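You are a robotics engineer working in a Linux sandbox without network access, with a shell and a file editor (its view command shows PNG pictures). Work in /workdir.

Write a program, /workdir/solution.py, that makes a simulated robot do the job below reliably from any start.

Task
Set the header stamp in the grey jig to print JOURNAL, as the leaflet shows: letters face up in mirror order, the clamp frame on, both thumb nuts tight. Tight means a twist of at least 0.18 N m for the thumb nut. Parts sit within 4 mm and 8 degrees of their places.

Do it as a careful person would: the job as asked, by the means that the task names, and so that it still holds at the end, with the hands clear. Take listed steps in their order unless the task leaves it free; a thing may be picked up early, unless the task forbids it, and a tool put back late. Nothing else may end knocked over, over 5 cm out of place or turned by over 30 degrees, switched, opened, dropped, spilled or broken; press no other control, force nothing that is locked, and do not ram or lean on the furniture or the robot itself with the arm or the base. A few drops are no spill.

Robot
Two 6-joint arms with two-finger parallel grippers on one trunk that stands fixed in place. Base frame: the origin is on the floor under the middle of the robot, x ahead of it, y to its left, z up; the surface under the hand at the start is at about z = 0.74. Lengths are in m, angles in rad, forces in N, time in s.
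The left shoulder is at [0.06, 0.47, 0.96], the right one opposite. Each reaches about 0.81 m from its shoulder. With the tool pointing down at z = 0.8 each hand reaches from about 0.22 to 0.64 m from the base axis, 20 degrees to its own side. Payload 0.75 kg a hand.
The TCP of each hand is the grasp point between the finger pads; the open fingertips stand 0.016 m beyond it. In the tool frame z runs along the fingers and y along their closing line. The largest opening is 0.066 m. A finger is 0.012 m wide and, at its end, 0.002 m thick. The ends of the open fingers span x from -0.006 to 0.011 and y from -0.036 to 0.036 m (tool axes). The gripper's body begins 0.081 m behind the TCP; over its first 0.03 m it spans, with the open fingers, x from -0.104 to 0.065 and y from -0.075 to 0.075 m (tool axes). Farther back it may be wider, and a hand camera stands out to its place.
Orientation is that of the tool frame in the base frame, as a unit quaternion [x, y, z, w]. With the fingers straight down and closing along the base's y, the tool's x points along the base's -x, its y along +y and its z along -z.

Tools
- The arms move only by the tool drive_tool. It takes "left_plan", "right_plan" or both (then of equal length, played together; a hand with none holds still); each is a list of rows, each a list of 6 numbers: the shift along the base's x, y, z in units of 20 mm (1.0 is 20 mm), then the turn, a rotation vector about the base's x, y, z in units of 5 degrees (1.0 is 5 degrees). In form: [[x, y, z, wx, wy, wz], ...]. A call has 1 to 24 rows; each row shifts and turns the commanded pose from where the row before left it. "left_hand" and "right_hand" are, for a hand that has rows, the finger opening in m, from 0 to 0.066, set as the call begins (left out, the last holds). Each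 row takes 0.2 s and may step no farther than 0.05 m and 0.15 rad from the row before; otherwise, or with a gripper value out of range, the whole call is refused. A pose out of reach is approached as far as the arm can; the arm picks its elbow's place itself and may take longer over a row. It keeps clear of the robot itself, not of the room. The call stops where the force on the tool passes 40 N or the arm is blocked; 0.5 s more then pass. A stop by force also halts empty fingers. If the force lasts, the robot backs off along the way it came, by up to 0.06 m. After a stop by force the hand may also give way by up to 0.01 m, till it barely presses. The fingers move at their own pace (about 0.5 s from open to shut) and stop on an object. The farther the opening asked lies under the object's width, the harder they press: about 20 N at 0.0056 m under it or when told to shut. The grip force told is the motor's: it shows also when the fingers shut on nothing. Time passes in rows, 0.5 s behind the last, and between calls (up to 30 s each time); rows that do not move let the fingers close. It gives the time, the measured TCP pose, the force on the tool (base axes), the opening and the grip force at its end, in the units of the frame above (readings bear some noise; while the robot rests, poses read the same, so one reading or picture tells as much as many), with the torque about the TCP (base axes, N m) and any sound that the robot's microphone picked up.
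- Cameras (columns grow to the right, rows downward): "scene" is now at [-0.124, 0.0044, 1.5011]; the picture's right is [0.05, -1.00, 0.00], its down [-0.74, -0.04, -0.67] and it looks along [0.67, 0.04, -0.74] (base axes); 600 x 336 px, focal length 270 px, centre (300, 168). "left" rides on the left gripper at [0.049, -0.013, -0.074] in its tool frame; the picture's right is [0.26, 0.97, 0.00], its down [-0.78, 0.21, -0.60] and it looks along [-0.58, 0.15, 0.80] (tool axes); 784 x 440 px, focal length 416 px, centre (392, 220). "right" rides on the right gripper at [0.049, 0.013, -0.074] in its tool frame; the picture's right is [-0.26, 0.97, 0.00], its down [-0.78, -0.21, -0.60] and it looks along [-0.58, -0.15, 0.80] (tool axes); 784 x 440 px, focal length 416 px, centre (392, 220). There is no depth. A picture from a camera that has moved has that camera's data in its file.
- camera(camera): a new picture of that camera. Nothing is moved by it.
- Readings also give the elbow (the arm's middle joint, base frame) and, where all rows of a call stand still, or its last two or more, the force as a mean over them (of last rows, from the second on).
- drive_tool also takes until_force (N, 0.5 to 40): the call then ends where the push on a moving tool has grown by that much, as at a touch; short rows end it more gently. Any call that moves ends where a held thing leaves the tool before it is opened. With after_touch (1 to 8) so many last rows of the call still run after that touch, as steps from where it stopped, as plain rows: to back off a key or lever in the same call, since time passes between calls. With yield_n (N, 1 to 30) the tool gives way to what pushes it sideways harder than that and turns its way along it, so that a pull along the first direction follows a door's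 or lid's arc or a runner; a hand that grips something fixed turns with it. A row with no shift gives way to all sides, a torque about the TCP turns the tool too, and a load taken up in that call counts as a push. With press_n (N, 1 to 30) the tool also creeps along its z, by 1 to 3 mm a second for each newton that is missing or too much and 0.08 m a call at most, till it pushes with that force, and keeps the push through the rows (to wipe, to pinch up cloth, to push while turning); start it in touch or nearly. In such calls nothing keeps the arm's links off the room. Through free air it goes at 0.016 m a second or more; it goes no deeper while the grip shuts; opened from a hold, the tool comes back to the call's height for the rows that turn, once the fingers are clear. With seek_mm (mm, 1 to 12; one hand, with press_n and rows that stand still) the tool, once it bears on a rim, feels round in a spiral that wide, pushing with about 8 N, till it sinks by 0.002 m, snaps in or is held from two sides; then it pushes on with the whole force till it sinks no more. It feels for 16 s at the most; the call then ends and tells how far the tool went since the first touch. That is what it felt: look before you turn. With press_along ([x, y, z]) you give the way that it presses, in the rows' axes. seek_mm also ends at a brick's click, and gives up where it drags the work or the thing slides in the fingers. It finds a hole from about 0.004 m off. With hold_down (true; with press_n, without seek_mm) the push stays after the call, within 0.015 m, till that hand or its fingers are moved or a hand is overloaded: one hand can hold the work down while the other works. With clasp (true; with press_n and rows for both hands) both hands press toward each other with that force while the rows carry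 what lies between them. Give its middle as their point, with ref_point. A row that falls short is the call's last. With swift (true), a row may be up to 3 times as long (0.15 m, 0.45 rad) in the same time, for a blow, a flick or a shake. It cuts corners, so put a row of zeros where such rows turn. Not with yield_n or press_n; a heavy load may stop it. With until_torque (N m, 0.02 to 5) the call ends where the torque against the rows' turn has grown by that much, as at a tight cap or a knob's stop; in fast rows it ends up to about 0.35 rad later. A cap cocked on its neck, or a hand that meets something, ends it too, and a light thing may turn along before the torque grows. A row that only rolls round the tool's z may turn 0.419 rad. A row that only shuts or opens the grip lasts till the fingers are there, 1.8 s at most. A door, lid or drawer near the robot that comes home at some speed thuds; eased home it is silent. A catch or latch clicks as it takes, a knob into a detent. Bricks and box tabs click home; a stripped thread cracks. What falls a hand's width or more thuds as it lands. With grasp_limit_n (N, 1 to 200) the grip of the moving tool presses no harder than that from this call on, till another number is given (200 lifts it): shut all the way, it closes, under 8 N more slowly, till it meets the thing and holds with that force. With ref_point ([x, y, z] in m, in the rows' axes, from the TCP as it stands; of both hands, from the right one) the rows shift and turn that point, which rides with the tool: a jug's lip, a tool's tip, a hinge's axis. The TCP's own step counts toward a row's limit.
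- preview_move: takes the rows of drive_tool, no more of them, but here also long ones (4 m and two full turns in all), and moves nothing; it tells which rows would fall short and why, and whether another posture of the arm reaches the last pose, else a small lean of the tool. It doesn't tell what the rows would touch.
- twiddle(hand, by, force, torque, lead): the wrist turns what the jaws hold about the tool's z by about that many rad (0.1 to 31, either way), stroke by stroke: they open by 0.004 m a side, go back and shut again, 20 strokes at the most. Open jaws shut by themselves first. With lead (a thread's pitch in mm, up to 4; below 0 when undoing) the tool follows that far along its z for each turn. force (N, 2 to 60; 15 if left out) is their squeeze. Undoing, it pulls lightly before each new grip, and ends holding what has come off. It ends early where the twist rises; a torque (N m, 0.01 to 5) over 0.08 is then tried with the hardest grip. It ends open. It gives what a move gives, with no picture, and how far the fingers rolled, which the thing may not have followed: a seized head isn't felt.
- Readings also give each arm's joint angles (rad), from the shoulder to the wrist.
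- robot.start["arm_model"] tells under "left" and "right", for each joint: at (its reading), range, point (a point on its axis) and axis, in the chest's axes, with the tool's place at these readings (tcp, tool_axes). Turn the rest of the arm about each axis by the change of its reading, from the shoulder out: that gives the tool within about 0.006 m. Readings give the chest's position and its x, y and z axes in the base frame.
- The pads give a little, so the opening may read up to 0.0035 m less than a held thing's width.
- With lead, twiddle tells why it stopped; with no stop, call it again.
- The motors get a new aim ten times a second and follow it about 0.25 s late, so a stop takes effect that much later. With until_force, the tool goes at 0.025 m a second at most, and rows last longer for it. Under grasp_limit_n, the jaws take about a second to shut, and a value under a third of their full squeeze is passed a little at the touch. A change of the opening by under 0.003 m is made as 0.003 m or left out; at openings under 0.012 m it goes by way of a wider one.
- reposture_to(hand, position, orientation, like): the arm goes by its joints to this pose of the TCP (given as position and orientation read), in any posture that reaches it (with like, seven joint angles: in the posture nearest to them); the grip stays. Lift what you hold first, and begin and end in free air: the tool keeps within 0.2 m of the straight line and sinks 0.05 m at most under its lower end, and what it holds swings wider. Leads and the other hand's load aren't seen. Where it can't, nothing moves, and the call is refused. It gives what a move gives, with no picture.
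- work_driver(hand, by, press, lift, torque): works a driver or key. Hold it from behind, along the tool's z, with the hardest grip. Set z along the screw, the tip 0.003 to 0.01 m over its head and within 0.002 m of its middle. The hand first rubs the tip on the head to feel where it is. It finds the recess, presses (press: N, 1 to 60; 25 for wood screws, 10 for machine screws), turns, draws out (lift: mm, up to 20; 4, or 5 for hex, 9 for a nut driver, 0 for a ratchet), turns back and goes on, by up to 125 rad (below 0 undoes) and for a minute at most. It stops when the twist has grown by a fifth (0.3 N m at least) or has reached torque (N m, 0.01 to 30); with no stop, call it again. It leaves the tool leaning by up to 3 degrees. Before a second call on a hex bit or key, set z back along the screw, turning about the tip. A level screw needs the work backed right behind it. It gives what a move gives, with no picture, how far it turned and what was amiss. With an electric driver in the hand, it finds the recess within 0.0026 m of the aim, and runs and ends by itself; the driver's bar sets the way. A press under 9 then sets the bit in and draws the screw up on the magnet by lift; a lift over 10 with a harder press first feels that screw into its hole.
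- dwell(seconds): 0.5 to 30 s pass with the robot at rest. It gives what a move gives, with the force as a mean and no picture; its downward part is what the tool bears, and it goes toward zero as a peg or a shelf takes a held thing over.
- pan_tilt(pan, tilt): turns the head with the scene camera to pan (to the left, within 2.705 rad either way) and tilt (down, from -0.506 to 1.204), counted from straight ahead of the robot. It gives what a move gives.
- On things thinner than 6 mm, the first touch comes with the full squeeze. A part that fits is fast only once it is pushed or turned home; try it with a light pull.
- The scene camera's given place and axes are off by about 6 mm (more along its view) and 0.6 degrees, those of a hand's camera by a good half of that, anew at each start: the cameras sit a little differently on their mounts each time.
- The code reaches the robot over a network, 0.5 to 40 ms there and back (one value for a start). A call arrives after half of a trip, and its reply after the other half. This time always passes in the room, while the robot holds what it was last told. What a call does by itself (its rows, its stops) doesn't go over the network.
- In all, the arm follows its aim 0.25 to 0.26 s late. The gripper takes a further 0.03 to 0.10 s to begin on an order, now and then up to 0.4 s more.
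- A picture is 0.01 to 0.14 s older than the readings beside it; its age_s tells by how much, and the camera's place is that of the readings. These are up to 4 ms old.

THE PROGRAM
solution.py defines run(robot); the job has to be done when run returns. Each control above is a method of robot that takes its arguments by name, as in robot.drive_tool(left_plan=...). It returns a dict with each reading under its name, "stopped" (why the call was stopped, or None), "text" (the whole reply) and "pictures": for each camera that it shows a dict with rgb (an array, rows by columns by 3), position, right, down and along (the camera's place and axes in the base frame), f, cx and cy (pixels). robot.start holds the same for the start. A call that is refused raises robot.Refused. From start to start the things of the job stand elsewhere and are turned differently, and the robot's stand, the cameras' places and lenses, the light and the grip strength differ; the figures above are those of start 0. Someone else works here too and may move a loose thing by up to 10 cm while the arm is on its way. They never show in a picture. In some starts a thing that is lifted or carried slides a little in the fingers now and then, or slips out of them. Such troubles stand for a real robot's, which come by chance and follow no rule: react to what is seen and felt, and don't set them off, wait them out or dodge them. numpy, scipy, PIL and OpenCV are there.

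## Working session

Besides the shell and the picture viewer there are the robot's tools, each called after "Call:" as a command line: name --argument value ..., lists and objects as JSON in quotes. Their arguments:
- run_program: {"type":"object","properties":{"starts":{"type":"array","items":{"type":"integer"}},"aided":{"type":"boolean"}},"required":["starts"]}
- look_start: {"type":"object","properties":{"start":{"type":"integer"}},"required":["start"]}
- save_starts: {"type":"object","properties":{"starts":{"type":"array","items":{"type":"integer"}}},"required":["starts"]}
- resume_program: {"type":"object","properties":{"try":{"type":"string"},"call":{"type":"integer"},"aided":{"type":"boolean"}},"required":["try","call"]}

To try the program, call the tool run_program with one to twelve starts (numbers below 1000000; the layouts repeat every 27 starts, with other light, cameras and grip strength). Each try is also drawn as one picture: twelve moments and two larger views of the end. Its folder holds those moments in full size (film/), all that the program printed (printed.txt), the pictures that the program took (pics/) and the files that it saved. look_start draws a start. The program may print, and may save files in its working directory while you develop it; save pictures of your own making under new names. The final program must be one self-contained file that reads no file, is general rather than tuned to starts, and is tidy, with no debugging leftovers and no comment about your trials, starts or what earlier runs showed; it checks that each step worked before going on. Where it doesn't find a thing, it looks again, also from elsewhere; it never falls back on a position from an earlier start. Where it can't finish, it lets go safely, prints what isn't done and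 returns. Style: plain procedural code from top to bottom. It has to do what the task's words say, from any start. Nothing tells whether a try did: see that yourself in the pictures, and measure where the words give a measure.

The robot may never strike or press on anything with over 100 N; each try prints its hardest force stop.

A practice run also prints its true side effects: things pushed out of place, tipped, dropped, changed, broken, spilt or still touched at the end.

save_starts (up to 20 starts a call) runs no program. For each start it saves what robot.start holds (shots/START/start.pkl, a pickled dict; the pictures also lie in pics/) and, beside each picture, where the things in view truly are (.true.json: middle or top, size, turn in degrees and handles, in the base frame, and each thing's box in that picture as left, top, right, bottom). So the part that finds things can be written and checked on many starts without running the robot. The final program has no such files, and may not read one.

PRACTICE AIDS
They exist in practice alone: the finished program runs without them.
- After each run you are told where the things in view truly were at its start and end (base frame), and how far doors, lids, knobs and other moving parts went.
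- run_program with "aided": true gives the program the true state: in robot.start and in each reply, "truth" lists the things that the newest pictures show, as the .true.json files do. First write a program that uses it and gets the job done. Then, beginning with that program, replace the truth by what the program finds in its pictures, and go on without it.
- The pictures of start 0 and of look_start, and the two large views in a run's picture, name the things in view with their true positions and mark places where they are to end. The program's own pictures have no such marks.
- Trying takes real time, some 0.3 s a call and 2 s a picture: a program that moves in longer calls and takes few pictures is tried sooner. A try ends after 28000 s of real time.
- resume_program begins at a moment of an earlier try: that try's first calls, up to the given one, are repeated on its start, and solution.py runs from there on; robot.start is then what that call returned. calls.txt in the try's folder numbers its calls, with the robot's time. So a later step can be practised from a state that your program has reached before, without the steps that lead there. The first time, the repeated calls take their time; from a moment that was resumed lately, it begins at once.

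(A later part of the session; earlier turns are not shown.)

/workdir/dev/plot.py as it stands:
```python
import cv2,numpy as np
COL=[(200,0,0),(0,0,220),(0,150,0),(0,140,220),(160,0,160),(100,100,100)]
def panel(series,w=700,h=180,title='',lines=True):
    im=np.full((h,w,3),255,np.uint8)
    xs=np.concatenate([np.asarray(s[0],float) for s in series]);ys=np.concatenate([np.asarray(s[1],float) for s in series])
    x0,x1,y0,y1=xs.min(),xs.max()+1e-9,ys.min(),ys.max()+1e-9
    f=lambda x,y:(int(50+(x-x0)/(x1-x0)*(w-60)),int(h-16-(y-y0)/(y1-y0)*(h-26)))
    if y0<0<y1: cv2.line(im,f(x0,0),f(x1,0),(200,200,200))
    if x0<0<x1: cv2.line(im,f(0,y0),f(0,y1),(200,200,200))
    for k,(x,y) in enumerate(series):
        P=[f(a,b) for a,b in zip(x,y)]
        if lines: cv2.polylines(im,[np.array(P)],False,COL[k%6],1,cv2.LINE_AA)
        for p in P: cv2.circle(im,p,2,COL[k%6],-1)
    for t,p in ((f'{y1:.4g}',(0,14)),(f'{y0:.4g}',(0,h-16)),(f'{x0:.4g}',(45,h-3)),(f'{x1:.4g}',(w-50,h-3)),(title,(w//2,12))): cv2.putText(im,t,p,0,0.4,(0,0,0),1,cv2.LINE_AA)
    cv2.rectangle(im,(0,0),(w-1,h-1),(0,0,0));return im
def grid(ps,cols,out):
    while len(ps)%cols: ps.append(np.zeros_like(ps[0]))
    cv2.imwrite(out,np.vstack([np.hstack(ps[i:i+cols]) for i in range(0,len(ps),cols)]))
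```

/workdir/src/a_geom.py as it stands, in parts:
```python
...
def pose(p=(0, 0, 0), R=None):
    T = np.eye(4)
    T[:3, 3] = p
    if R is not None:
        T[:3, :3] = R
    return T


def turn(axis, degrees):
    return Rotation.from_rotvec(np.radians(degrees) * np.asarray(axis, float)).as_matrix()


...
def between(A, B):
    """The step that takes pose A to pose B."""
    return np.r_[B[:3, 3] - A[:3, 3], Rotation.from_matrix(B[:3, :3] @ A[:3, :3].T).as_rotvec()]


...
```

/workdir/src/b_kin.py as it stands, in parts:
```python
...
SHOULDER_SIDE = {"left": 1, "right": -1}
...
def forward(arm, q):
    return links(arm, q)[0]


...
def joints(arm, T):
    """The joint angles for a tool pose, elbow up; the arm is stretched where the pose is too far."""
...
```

```bash
cd /workdir && cat dev/e2.py dev/base.py; cat > /tmp/j4.py <<'E'
for f in ('src/a_geom.py','src/b_kin.py','dev/vis.py','dev/plot.py'): exec(open(f).read())
L=pickle.load(open('runs/005_start25/log.pkl','rb'))
for k,(tag,r) in enumerate(L[:112]):
    if 'right_joint angles' in r: print(k,tag,r['t'],(np.array(r['right_joint angles'])[[0,1,3,4,5,6]]*1000).astype(int),np.array(r['right_position'])*1000)
E
python3 /tmp/j4.py
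```

```text
def step(robot,h,d,w=(0,0,0),n=1,extra=0,tag='',**kw):
    row=[x/20/n for x in d]+[x/5/n for x in w]
    keep(robot.drive_tool(**{h+'_plan':[row]*n+[[0]*6]*extra},**kw),('step',h,d,w,n,extra))
    r=S['r'];p,R=pose(h)
    print(tag,d,w,'t',r['t'],np.round(p*1000,1),np.round(Rot.from_matrix(R@DOWN.T).as_rotvec(degrees=True),2),r[h+'_joint angles'],'F',r[h+'_ft_force'],r[h+'_wrist_torque'])
def run(robot):
    keep(robot.start)
    h='right'
    go(robot,'left',[0.3,0.4,1.0],DOWN)
    go(robot,h,[0.465,-0.03,0.85],Rx(20)@Rz(90)@DOWN); show(h); pic(robot,h)
    for k in range(2): step(robot,h,(0,0,0))
    for ax in (2,0,1):
        for s in (-1,1):
            d=[0,0,0]; d[ax]=s*1.5
            for k in range(8):
                step(robot,h,d)
                if k in (3,7): pic(robot,h)
    for k in range(3):
        keep(robot.dwell(seconds=5)); show(h,'dwell')
    for ax in range(3):
        for s in (-1,1):
            w=[0,0,0]; w[ax]=s*1.0
            for k in range(4): step(robot,h,(0,0,0),w)
            pic(robot,h)
    for g in (0.05,0.035,0.02,0.01,0.0,0.066):
        step(robot,h,(0,0,0),extra=3,right_hand=g); show(h); pic(robot,h)
    for p,R in [([0.465,-0.09,0.83],Rx(10)@Rz(90)@DOWN),([0.465,-0.02,0.82],Rx(25)@Rz(90)@DOWN),([0.42,0.0,0.86],Ry(-10)@Rx(15)@DOWN),([0.42,0.0,0.83],Ry(-30)@Rx(15)@DOWN),
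                ([0.52,0.0,0.83],Ry(-30)@Rx(20)@DOWN),([0.53,-0.05,0.83],Rx(25)@Rz(70)@DOWN),([0.465,-0.07,0.85],Rx(0)@Rz(0)@DOWN),([0.465,-0.07,0.85],Rx(0)@Rz(-70)@DOWN),([0.465,-0.0,0.85],Rx(25)@Rz(-90)@DOWN),([0.55,-0.02,0.85],Ry(-15)@Rx(30)@Rz(-90)@DOWN),
                ([0.40,-0.22,0.81],Rz(-90)@DOWN),([0.38,-0.22,0.80],Ry(-25)@DOWN),([0.40,-0.26,0.80],Rx(30)@Rz(90)@DOWN)]:
        go(robot,h,p,R); show(h); pic(robot,h)
    go(robot,h,[0.3,-0.3,0.95],DOWN)
    h='left'
    for p,R in [([0.37,0.27,0.83],DOWN),([0.38,0.27,0.82],Rz(-52)@DOWN),([0.38,0.27,0.82],Rz(38)@DOWN),([0.38,0.27,0.82],Rz(128)@DOWN),([0.465,0.08,0.85],Rx(-10)@Rz(90)@DOWN),([0.465,0.08,0.85],Rx(-10)@Rz(-90)@DOWN)]:
        go(robot,h,p,R); show(h); pic(robot,h)
    for g in (0.05,0.035,0.02,0.01,0.0,0.066):
        step(robot,h,(0,0,0),extra=3,left_hand=g); show(h); pic(robot,h)
    save()
import numpy as np, cv2, pickle, json
from scipy.spatial.transform import Rotation as Rot
DOWN=Rot.from_quat([0,1,0,0]).as_matrix()
def Rz(a): return Rot.from_euler('z',a,degrees=True).as_matrix()
def Ry(a): return Rot.from_euler('y',a,degrees=True).as_matrix()
def Rx(a): return Rot.from_euler('x',a,degrees=True).as_matrix()
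S={}
LOG=[]
def pose(h):
    r=S['r']; return np.array(r[h+'_position']),Rot.from_quat(r[h+'_orientation']).as_matrix()
def keep(r,tag=''):
    S['r']=r
    LOG.append((tag,{k:(v if k!='pictures' else {c:dict(p) for c,p in v.items()}) for k,v in r.items()}))
    return r
def show(h,tag=''):
    r=S['r'];p,R=pose(h)
    print(tag,'t',r['t'],p,np.round(Rot.from_matrix(R@DOWN.T).as_rotvec(degrees=True),2),'F',r[h+'_ft_force'],'T',r[h+'_wrist_torque'],'gap',r[h+'_finger_gap'],r[h+'_grasp_force'],'stop',r['stopped'],list(r.get('pictures',{})))
def go(robot,h,p,R,step=0.03,extra=0,**kw):
    p0,R0=pose(h)
    d=np.array(p)-p0; w=Rot.from_matrix(R@R0.T).as_rotvec()
    n=int(max(1,np.ceil(np.linalg.norm(d)/step),np.ceil(np.linalg.norm(w)/0.14)))
    row=list(d/n/0.02)+list(np.degrees(w)/n/5)
    rows=[row]*n+[[0]*6]*extra
    while rows:
        keep(robot.drive_tool(**{h+'_plan':rows[:24]},**kw),'go'); rows=rows[24:]
    return S['r']
def pic(robot,c,tag=''):
    r=robot.camera(camera=c); LOG.append(('pic '+tag,dict(r,last=S['r']))); return r
def save():
    pickle.dump(LOG,open('log.pkl','wb'))
0  0.0 [ 995  698  841    0 1621  990] [350.8 -21.3 961.3]
1 go 1.4 [ 995  698  841    0 1621  990] [350.8 -21.4 961.3]
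2 go 4.3 [ 737  838  993  304 1119 -939] [463.  -31.9 851.6]
4 ('step', 'right', (0, 0, 0), (0, 0, 0), 1, 0) 5.0 [ 737  838  993  307 1117 -942] [463.  -31.1 851.7]
5 ('step', 'right', (0, 0, 0), (0, 0, 0), 1, 0) 5.8 [ 737  838  993  307 1117 -942] [463.  -31.1 851.7]
6 ('step', 'right', [0, 0, -1.5], (0, 0, 0), 1, 0) 6.5 [ 737  838  993  307 1114 -944] [463.6 -30.7 851.4]
7 ('step', 'right', [0, 0, -1.5], (0, 0, 0), 1, 0) 7.2 [ 737  838  993  307 1110 -944] [464.  -30.4 851.3]
8 ('step', 'right', [0, 0, -1.5], (0, 0, 0), 1, 0) 7.9 [ 737  838 1000  309 1103 -948] [463.8 -30.8 849.1]
9 ('step', 'right', [0, 0, -1.5], (0, 0, 0), 1, 0) 8.6 [ 737  840 1004  309 1098 -949] [463.6 -31.  848.1]
11 ('step', 'right', [0, 0, -1.5], (0, 0, 0), 1, 0) 9.4 [ 737  841 1004  311 1098 -951] [463.5 -31.1 846.3]
12 ('step', 'right', [0, 0, -1.5], (0, 0, 0), 1, 0) 10.1 [ 737  843 1004  311 1100 -951] [463.1 -31.1 845.4]
13 ('step', 'right', [0, 0, -1.5], (0, 0, 0), 1, 0) 10.8 [ 737  845 1004  311 1096 -951] [463.2 -31.2 844. ]
14 ('step', 'right', [0, 0, -1.5], (0, 0, 0), 1, 0) 11.5 [ 737  848 1004  311 1094 -953] [463.2 -31.4 842.8]
16 ('step', 'right', [0, 0, 1.5], (0, 0, 0), 1, 0) 12.3 [ 737  848 1004  311 1093 -953] [463.4 -31.2 842.5]
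17 ('step', 'right', [0, 0, 1.5], (0, 0, 0), 1, 0) 13.0 [ 737  848 1004  311 1096 -953] [462.9 -31.5 842.3]
18 ('step', 'right', [0, 0, 1.5], (0, 0, 0), 1, 0) 13.7 [ 737  848 1004  311 1100 -951] [462.6 -31.7 842.2]
19 ('step', 'right', [0, 0, 1.5], (0, 0, 0), 1, 0) 14.4 [ 737  848 1004  311 1101 -951] [462.5 -31.7 842.6]
21 ('step', 'right', [0, 0, 1.5], (0, 0, 0), 1, 0) 15.2 [ 737  848 1004  311 1105 -951] [462.  -31.9 842.7]
22 ('step', 'right', [0, 0, 1.5], (0, 0, 0), 1, 0) 15.9 [ 737  848 1002  311 1105 -949] [461.9 -32.  842.7]
23 ('step', 'right', [0, 0, 1.5], (0, 0, 0), 1, 0) 16.6 [ 737  848 1002  311 1110 -949] [461.3 -32.6 842.5]
24 ('step', 'right', [0, 0, 1.5], (0, 0, 0), 1, 0) 17.3 [ 737  848 1000  311 1112 -949] [461.2 -32.4 843.1]
26 ('step', 'right', [-1.5, 0, 0], (0, 0, 0), 1, 0) 18.1 [ 737  848 1000  311 1112 -946] [461.2 -32.4 843.3]
27 ('step', 'right', [-1.5, 0, 0], (0, 0, 0), 1, 0) 18.8 [ 737  848 1004  311 1112 -944] [460.4 -32.7 842.1]
28 ('step', 'right', [-1.5, 0, 0], (0, 0, 0), 1, 0) 19.5 [ 738  848 1014  311 1105 -944] [459.2 -33.8 838.8]
29 ('step', 'right', [-1.5, 0, 0], (0, 0, 0), 1, 0) 20.2 [ 740  848 1025  311 1101 -944] [457.2 -34.3 836.3]
31 ('step', 'right', [-1.5, 0, 0], (0, 0, 0), 1, 0) 21.0 [ 740  843 1030  311 1098 -944] [456.2 -34.5 836.7]
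32 ('step', 'right', [-1.5, 0, 0], (0, 0, 0), 1, 0) 21.7 [ 744  840 1038  309 1093 -944] [454.3 -33.9 836.2]
33 ('step', 'right', [-1.5, 0, 0], (0, 0, 0), 1, 0) 22.4 [ 744  834 1047  309 1091 -944] [453.5 -34.5 836.8]
34 ('step', 'right', [-1.5, 0, 0], (0, 0, 0), 1, 0) 23.1 [ 747  829 1058  309 1084 -942] [451.  -34.3 836.7]
36 ('step', 'right', [1.5, 0, 0], (0, 0, 0), 1, 0) 23.9 [ 747  827 1059  309 1084 -942] [450.8 -34.3 836.6]
37 ('step', 'right', [1.5, 0, 0], (0, 0, 0), 1, 0) 24.6 [ 747  827 1058  309 1087 -942] [450.6 -34.1 837.8]
38 ('step', 'right', [1.5, 0, 0], (0, 0, 0), 1, 0) 25.3 [ 747  827 1049  311 1091 -944] [452.1 -33.3 840.8]
39 ('step', 'right', [1.5, 0, 0], (0, 0, 0), 1, 0) 26.0 [ 745  827 1042  311 1094 -944] [453.8 -32.9 842.9]
41 ('step', 'right', [1.5, 0, 0], (0, 0, 0), 1, 0) 26.8 [ 745  826 1028  311 1101 -944] [455.8 -31.5 847.3]
42 ('step', 'right', [1.5, 0, 0], (0, 0, 0), 1, 0) 27.5 [ 742  826 1018  311 1105 -944] [457.8 -30.9 850.2]
43 ('step', 'right', [1.5, 0, 0], (0, 0, 0), 1, 0) 28.2 [ 740  826 1014  311 1108 -944] [459.1 -31.3 852. ]
44 ('step', 'right', [1.5, 0, 0], (0, 0, 0), 1, 0) 28.9 [ 738  833 1004  311 1114 -944] [460.9 -31.4 851.5]
46 ('step', 'right', [0, -1.5, 0], (0, 0, 0), 1, 0) 29.6 [ 737  833 1004  311 1115 -946] [461.4 -31.9 851.5]
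47 ('step', 'right', [0, -1.5, 0], (0, 0, 0), 1, 0) 30.4 [ 735  833 1004  311 1115 -949] [461.8 -32.5 851.3]
48 ('step', 'right', [0, -1.5, 0], (0, 0, 0), 1, 0) 31.2 [ 733  833 1004  311 1115 -951] [462.4 -33.8 850.5]
49 ('step', 'right', [0, -1.5, 0], (0, 0, 0), 1, 0) 31.9 [ 733  833 1012  311 1112 -955] [461.8 -34.8 848.4]
51 ('step', 'right', [0, -1.5, 0], (0, 0, 0), 1, 0) 32.6 [ 730  833 1025  311 1107 -958] [461.3 -37.3 844.5]
52 ('step', 'right', [0, -1.5, 0], (0, 0, 0), 1, 0) 33.4 [ 730  833 1035  312 1101 -962] [460.1 -39.3 841.2]
53 ('step', 'right', [0, -1.5, 0], (0, 0, 0), 1, 0) 34.1 [ 726  833 1038  312 1101 -965] [461.3 -41.1 840.5]
54 ('step', 'right', [0, -1.5, 0], (0, 0, 0), 1, 0) 34.8 [ 723  833 1047  314 1098 -969] [460.5 -43.2 837.6]
56 ('step', 'right', [0, 1.5, 0], (0, 0, 0), 1, 0) 35.5 [ 723  833 1049  314 1098 -969] [460.5 -43.2 837.8]
57 ('step', 'right', [0, 1.5, 0], (0, 0, 0), 1, 0) 36.2 [ 723  831 1049  314 1098 -967] [460.5 -43.2 838. ]
58 ('step', 'right', [0, 1.5, 0], (0, 0, 0), 1, 0) 37.0 [ 723  831 1044  314 1100 -963] [461.4 -42.5 839.6]
59 ('step', 'right', [0, 1.5, 0], (0, 0, 0), 1, 0) 37.7 [ 724  831 1033  314 1103 -960] [462.6 -40.3 843.3]
61 ('step', 'right', [0, 1.5, 0], (0, 0, 0), 1, 0) 38.4 [ 726  831 1025  314 1107 -958] [463.4 -38.8 846.1]
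62 ('step', 'right', [0, 1.5, 0], (0, 0, 0), 1, 0) 39.1 [ 728  831 1018  312 1108 -956] [463.4 -36.9 848.2]
63 ('step', 'right', [0, 1.5, 0], (0, 0, 0), 1, 0) 39.9 [ 730  831 1006  311 1114 -951] [463.8 -34.9 851.5]
64 ('step', 'right', [0, 1.5, 0], (0, 0, 0), 1, 0) 40.6 [ 731  833 1000  311 1115 -948] [463.9 -33.3 852.1]
66  46.1 [ 733  836  995  311 1117 -948] [464.1 -32.6 852. ]
67  51.6 [ 733  838  993  309 1117 -948] [464.1 -32.2 851.8]
68  57.1 [ 733  838  993  309 1119 -948] [464.1 -31.9 851.6]
69 ('step', 'right', (0, 0, 0), [-1.0, 0, 0], 1, 0) 57.8 [ 735  840  986  297 1126 -937] [464.8 -32.9 852.3]
70 ('step', 'right', (0, 0, 0), [-1.0, 0, 0], 1, 0) 58.5 [ 740  853  956  278 1159 -925] [464.1 -32.7 852. ]
71 ('step', 'right', (0, 0, 0), [-1.0, 0, 0], 1, 0) 59.3 [ 745  855  949  262 1166 -909] [463.9 -33.1 851.9]
72 ('step', 'right', (0, 0, 0), [-1.0, 0, 0], 1, 0) 60.0 [ 749  871  915  243 1197 -890] [464.4 -32.7 851.9]
74 ('step', 'right', (0, 0, 0), [1.0, 0, 0], 1, 0) 60.8 [ 749  873  923  255 1185 -895] [463.2 -31.2 849.5]
75 ('step', 'right', (0, 0, 0), [1.0, 0, 0], 1, 0) 61.5 [ 749  873  948  271 1157 -911] [460.9 -30.3 842.3]
76 ('step', 'right', (0, 0, 0), [1.0, 0, 0], 1, 0) 62.2 [ 744  873  963  286 1140 -929] [461.2 -30.8 838.7]
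77 ('step', 'right', (0, 0, 0), [1.0, 0, 0], 1, 0) 63.0 [ 738  866  988  309 1121 -949] [460.5 -32.  836.5]
79 ('step', 'right', (0, 0, 0), [0, -1.0, 0], 1, 0) 63.7 [ 738  859 1002  305 1098 -949] [462.2 -32.3 836.2]
80 ('step', 'right', (0, 0, 0), [0, -1.0, 0], 1, 0) 64.4 [ 738  848 1022  297 1075 -951] [463.5 -33.6 836.2]
81 ('step', 'right', (0, 0, 0), [0, -1.0, 0], 1, 0) 65.1 [ 744  838 1042  281 1056 -949] [463.2 -34.3 836.3]
82 ('step', 'right', (0, 0, 0), [0, -1.0, 0], 1, 0) 65.9 [ 745  827 1063  274 1031 -949] [463.1 -34.6 836.2]
84 ('step', 'right', (0, 0, 0), [0, 1.0, 0], 1, 0) 66.7 [ 747  826 1058  272 1044 -949] [461.7 -34.4 838. ]
85 ('step', 'right', (0, 0, 0), [0, 1.0, 0], 1, 0) 67.4 [ 745  826 1042  288 1063 -953] [461.  -32.3 843.9]
86 ('step', 'right', (0, 0, 0), [0, 1.0, 0], 1, 0) 68.1 [ 744  824 1016  291 1094 -949] [461.5 -30.8 851.6]
87 ('step', 'right', (0, 0, 0), [0, 1.0, 0], 1, 0) 68.8 [ 742  831 1002  300 1112 -946] [461.3 -30.9 852.1]
89 ('step', 'right', (0, 0, 0), [0, 0, -1.0], 1, 0) 69.6 [ 740  836  995  304 1117 -934] [461.7 -30.6 851.8]
90 ('step', 'right', (0, 0, 0), [0, 0, -1.0], 1, 0) 70.3 [ 740  836  998  304 1105 -918] [463.  -29.9 851.1]
91 ('step', 'right', (0, 0, 0), [0, 0, -1.0], 1, 0) 71.0 [ 740  836 1006  297 1094 -894] [463.8 -31.2 848. ]
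92 ('step', 'right', (0, 0, 0), [0, 0, -1.0], 1, 0) 71.7 [ 740  836 1006  297 1093 -878] [464.  -31.1 847.9]
94 ('step', 'right', (0, 0, 0), [0, 0, 1.0], 1, 0) 72.5 [ 740  836 1016  297 1084 -890] [463.3 -31.9 845.1]
95 ('step', 'right', (0, 0, 0), [0, 0, 1.0], 1, 0) 73.2 [ 740  836 1012  302 1098 -909] [461.4 -32.  846.4]
96 ('step', 'right', (0, 0, 0), [0, 0, 1.0], 1, 0) 73.9 [ 740  836 1008  302 1103 -930] [461.6 -31.9 847.7]
97 ('step', 'right', (0, 0, 0), [0, 0, 1.0], 1, 0) 74.6 [ 740  838  991  305 1121 -946] [461.4 -30.2 851.6]
99 ('step', 'right', (0, 0, 0), (0, 0, 0), 1, 3) 76.1 [ 738  840  991  311 1121 -953] [462.3 -30.3 851.7]
101 ('step', 'right', (0, 0, 0), (0, 0, 0), 1, 3) 77.8 [ 737  840  991  307 1121 -948] [462.7 -30.7 851.3]
103 ('step', 'right', (0, 0, 0), (0, 0, 0), 1, 3) 79.1 [ 737  840  991  311 1119 -951] [462.4 -30.2 851.4]
105 ('step', 'right', (0, 0, 0), (0, 0, 0), 1, 3) 80.6 [ 737  840  991  307 1119 -942] [462.7 -30.9 851.2]
107 ('step', 'right', (0, 0, 0), (0, 0, 0), 1, 3) 82.2 [ 737  840  991  311 1119 -946] [462.5 -30.4 851.3]
109 ('step', 'right', (0, 0, 0), (0, 0, 0), 1, 3) 83.9 [ 737  840  990  307 1122 -946] [462.5 -31.  851.3]
111 go 85.0 [ 707  798 1157  154 1096 -929] [463.4 -89.7 818.2]
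```

```bash
cd /workdir && cat > dev/e4.py <<'E'
import pickle
DOWN=turn(Y,180)
LOG=[]
def reading(arm,r):
    arm.tool=pose(np.array(r[arm.name+'_position'])*1000,Rotation.from_quat(r[arm.name+'_orientation']).as_matrix());arm.last=r
    s=-SHOULDER_SIDE[arm.name];arm.q=np.array(r[arm.name+'_joint angles'])[[0,1,3,4,5,6]]*[s,1,1,s,1,s]
def send(robot,arms,cs,tag,**kw):
    plans={}
    for arm,c in zip(arms,cs):
        rows=[];a=arm.command
        for q in c:
            T=forward(arm,q);s=between(a,T);rows.append(list(s[:3]/20)+list(np.degrees(s[3:])/5));a=T
        arm.command=a;arm.c=c[-1];plans[arm.name+'_plan']=rows
    r=robot.drive_tool(**plans,**kw)
    for arm in arms:
        reading(arm,r);LOG.append(dict(tag=tag,h=arm.name,c=arm.c,q=arm.q,r=r,tool=arm.tool,n=len(c)))
    if 'reach' in r['text'] or r['stopped']: print(tag,r['stopped'],[l for l in r['text'].split('\n') if 'reach' in l])
def step(robot,arms,d,tag,n=1,hold=0):
    send(robot,arms,[[a.c+np.array(d)*1e-3*min(k,n)/n for k in range(1,n+1+hold)] for a in arms],tag)
def rep(robot,arm,c,tag):
    T=forward(arm,c);s=-SHOULDER_SIDE[arm.name];like=list(np.insert(c*[s,1,1,s,1,s],2,0))
    r=robot.reposture_to(hand=arm.name,position=list(T[:3,3]/1000),orientation=list(Rotation.from_matrix(T[:3,:3]).as_quat()),like=like);reading(arm,r);arm.command=T;arm.c=c
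    LOG.append(dict(tag=tag,h=arm.name,c=arm.c,q=arm.q,r=r,tool=arm.tool,n=0))
def run(robot):
    arms=[]
    for h,s in SHOULDER_SIDE.items():
        arm=Bag(name=h,shoulder=np.array([60,470*s,960.]));arms.append(arm)
    rep(robot,arms[0],joints(arms[0],pose((400,280,860),DOWN)),'rep')
    rep(robot,arms[1],joints(arms[1],pose((465,-30,860),turn(X,20)@turn(Z,90)@DOWN)),'rep')
    ill=np.array([0,.5,-1,0,.9,0])
    for k in range(4): step(robot,arms,[0]*6,'zero')
    for n in (1,5):
        for k in range(8): step(robot,arms,ill*90*(-1)**k,'ab%d'%n,n)
    for size,cnt in ((4,24),(-4,36),(12,12),(-12,12)):
        for k in range(cnt): step(robot,arms,ill*size,'ill%d'%size)
    for j,size,cnt in ((1,3,16),(1,-3,22),(1,3,20),(2,3,14),(2,-3,14),(4,2,12),(4,-2,12),(0,1,12),(0,-1,12)):
        for k in range(cnt): step(robot,arms,np.eye(6)[j]*size,'j%d'%j)
    for size,cnt in ((10,10),(-10,10)):
        for k in range(cnt):
            for a in arms: rep(robot,a,a.c+ill*size*1e-3,'rep%d'%size)
    pickle.dump(LOG,open('log.pkl','wb'))
E
cat src/a_geom.py src/b_kin.py dev/e4.py > solution.py
```

```text
(no output)
```

Call:
run_program --starts '[15]' --aided true

```text
start 15: the program ran to its end; ended at 217 s after 280 calls; force stops 0; side effects: none; picture: runs/007_start15/film.png
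truly, at the start (base frame, m): letter block middle [0.435, -0.165, 0.76], turned -102.0 degrees; letter block middle [0.5, -0.178, 0.76], turned -102.0 degrees; letter block middle [0.425, -0.214, 0.76], turned -102.0 degrees; letter block middle [0.485, 0.241, 0.76], turned -90.0 degrees; letter block middle [0.419, 0.291, 0.76], turned -90.0 degrees; letter block middle [0.485, 0.291, 0.76], turned -90.0 degrees; clamp frame middle [0.612, 0.027, 0.758], turned -105.0 degrees; thumb nut middle [0.572, 0.247, 0.746], turned -120.0 degrees; header stamp block middle [0.465, 0.02, 0.772], turned -90.0 degrees; teal type tray middle [0.452, 0.266, 0.745], turned -90.0 degrees; blue type tray middle [0.463, -0.196, 0.745], turned -102.0 degrees; frame rest middle [0.612, 0.027, 0.747], turned -105.0 degrees
truly, at the end (base frame, m): letter block middle [0.419, 0.241, 0.76], turned -90.0 degrees; letter block middle [0.435, -0.165, 0.76], turned -102.0 degrees; letter block middle [0.5, -0.178, 0.76], turned -102.0 degrees; letter block middle [0.425, -0.214, 0.76], turned -102.0 degrees; letter block middle [0.485, 0.241, 0.76], turned -90.0 degrees; letter block middle [0.419, 0.291, 0.76], turned -90.0 degrees; letter block middle [0.485, 0.291, 0.76], turned -90.0 degrees; clamp frame middle [0.612, 0.027, 0.758], turned -105.0 degrees; thumb nut middle [0.572, 0.247, 0.746], turned -120.0 degrees; header stamp block middle [0.465, 0.02, 0.772], turned -90.0 degrees; teal type tray middle [0.452, 0.266, 0.745], turned -90.0 degrees; blue type tray middle [0.463, -0.196, 0.745], turned -102.0 degrees; frame rest middle [0.612, 0.027, 0.747], turned -105.0 degrees; header stamp leaflet middle [0.809, 0.109, 0.873], turned -87.0 degrees; fountain pen cap middle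 [0.428, -0.47, 0.777], turned -90.0 degrees
```

```bash
cd /workdir && cat runs/007_start15/printed.txt | head; cat > /tmp/j5.py <<'E'
for f in ('src/a_geom.py','src/b_kin.py','dev/vis.py','dev/plot.py'): exec(open(f).read())
L=pickle.load(open('runs/007_start15/log.pkl','rb'))
ps=[]
A=[e for e in L if e['h']=='left'];B=[e for e in L if e['h']=='right']
for j in (0,1,2,4):
    ps.append(panel([(range(len(S)),[(e['c']-e['q'])[j]*1e3 for e in S]) for S in (A,B)],1800,260,f'c-q j{j}'))
ps.append(panel([(range(len(B)),[(e['c']-B[0]['c'])[j]*1e3 for e in B]) for j in (0,1,2,4)],1800,160,'c'))
grid(ps,1,'v/a.png')
p=None
for k,e in enumerate(B):
    if e['tag']!=p: print(k,e['tag'],e['r']['t'],end=' | ');p=e['tag']
print(A[0]['c'],B[0]['c'])
E
python3 /tmp/j5.py
```

```text
0 rep 3.4 | 1 zero 4.1 | 5 ab1 7.1 | 13 ab5 13.9 | 21 ill4 25.4 | 45 ill-4 43.3 | 81 ill12 69.8 | 93 ill-12 78.9 | 105 j1 87.9 | 163 j2 131.0 | 191 j4 152.7 | 215 j0 170.5 | 239 rep10 188.9 | 249 rep-10 203.7 | [-0.51  0.29  1.89  0.    0.96 -0.51] [ 0.74  0.81  1.01  0.29  1.09 -0.93]
```

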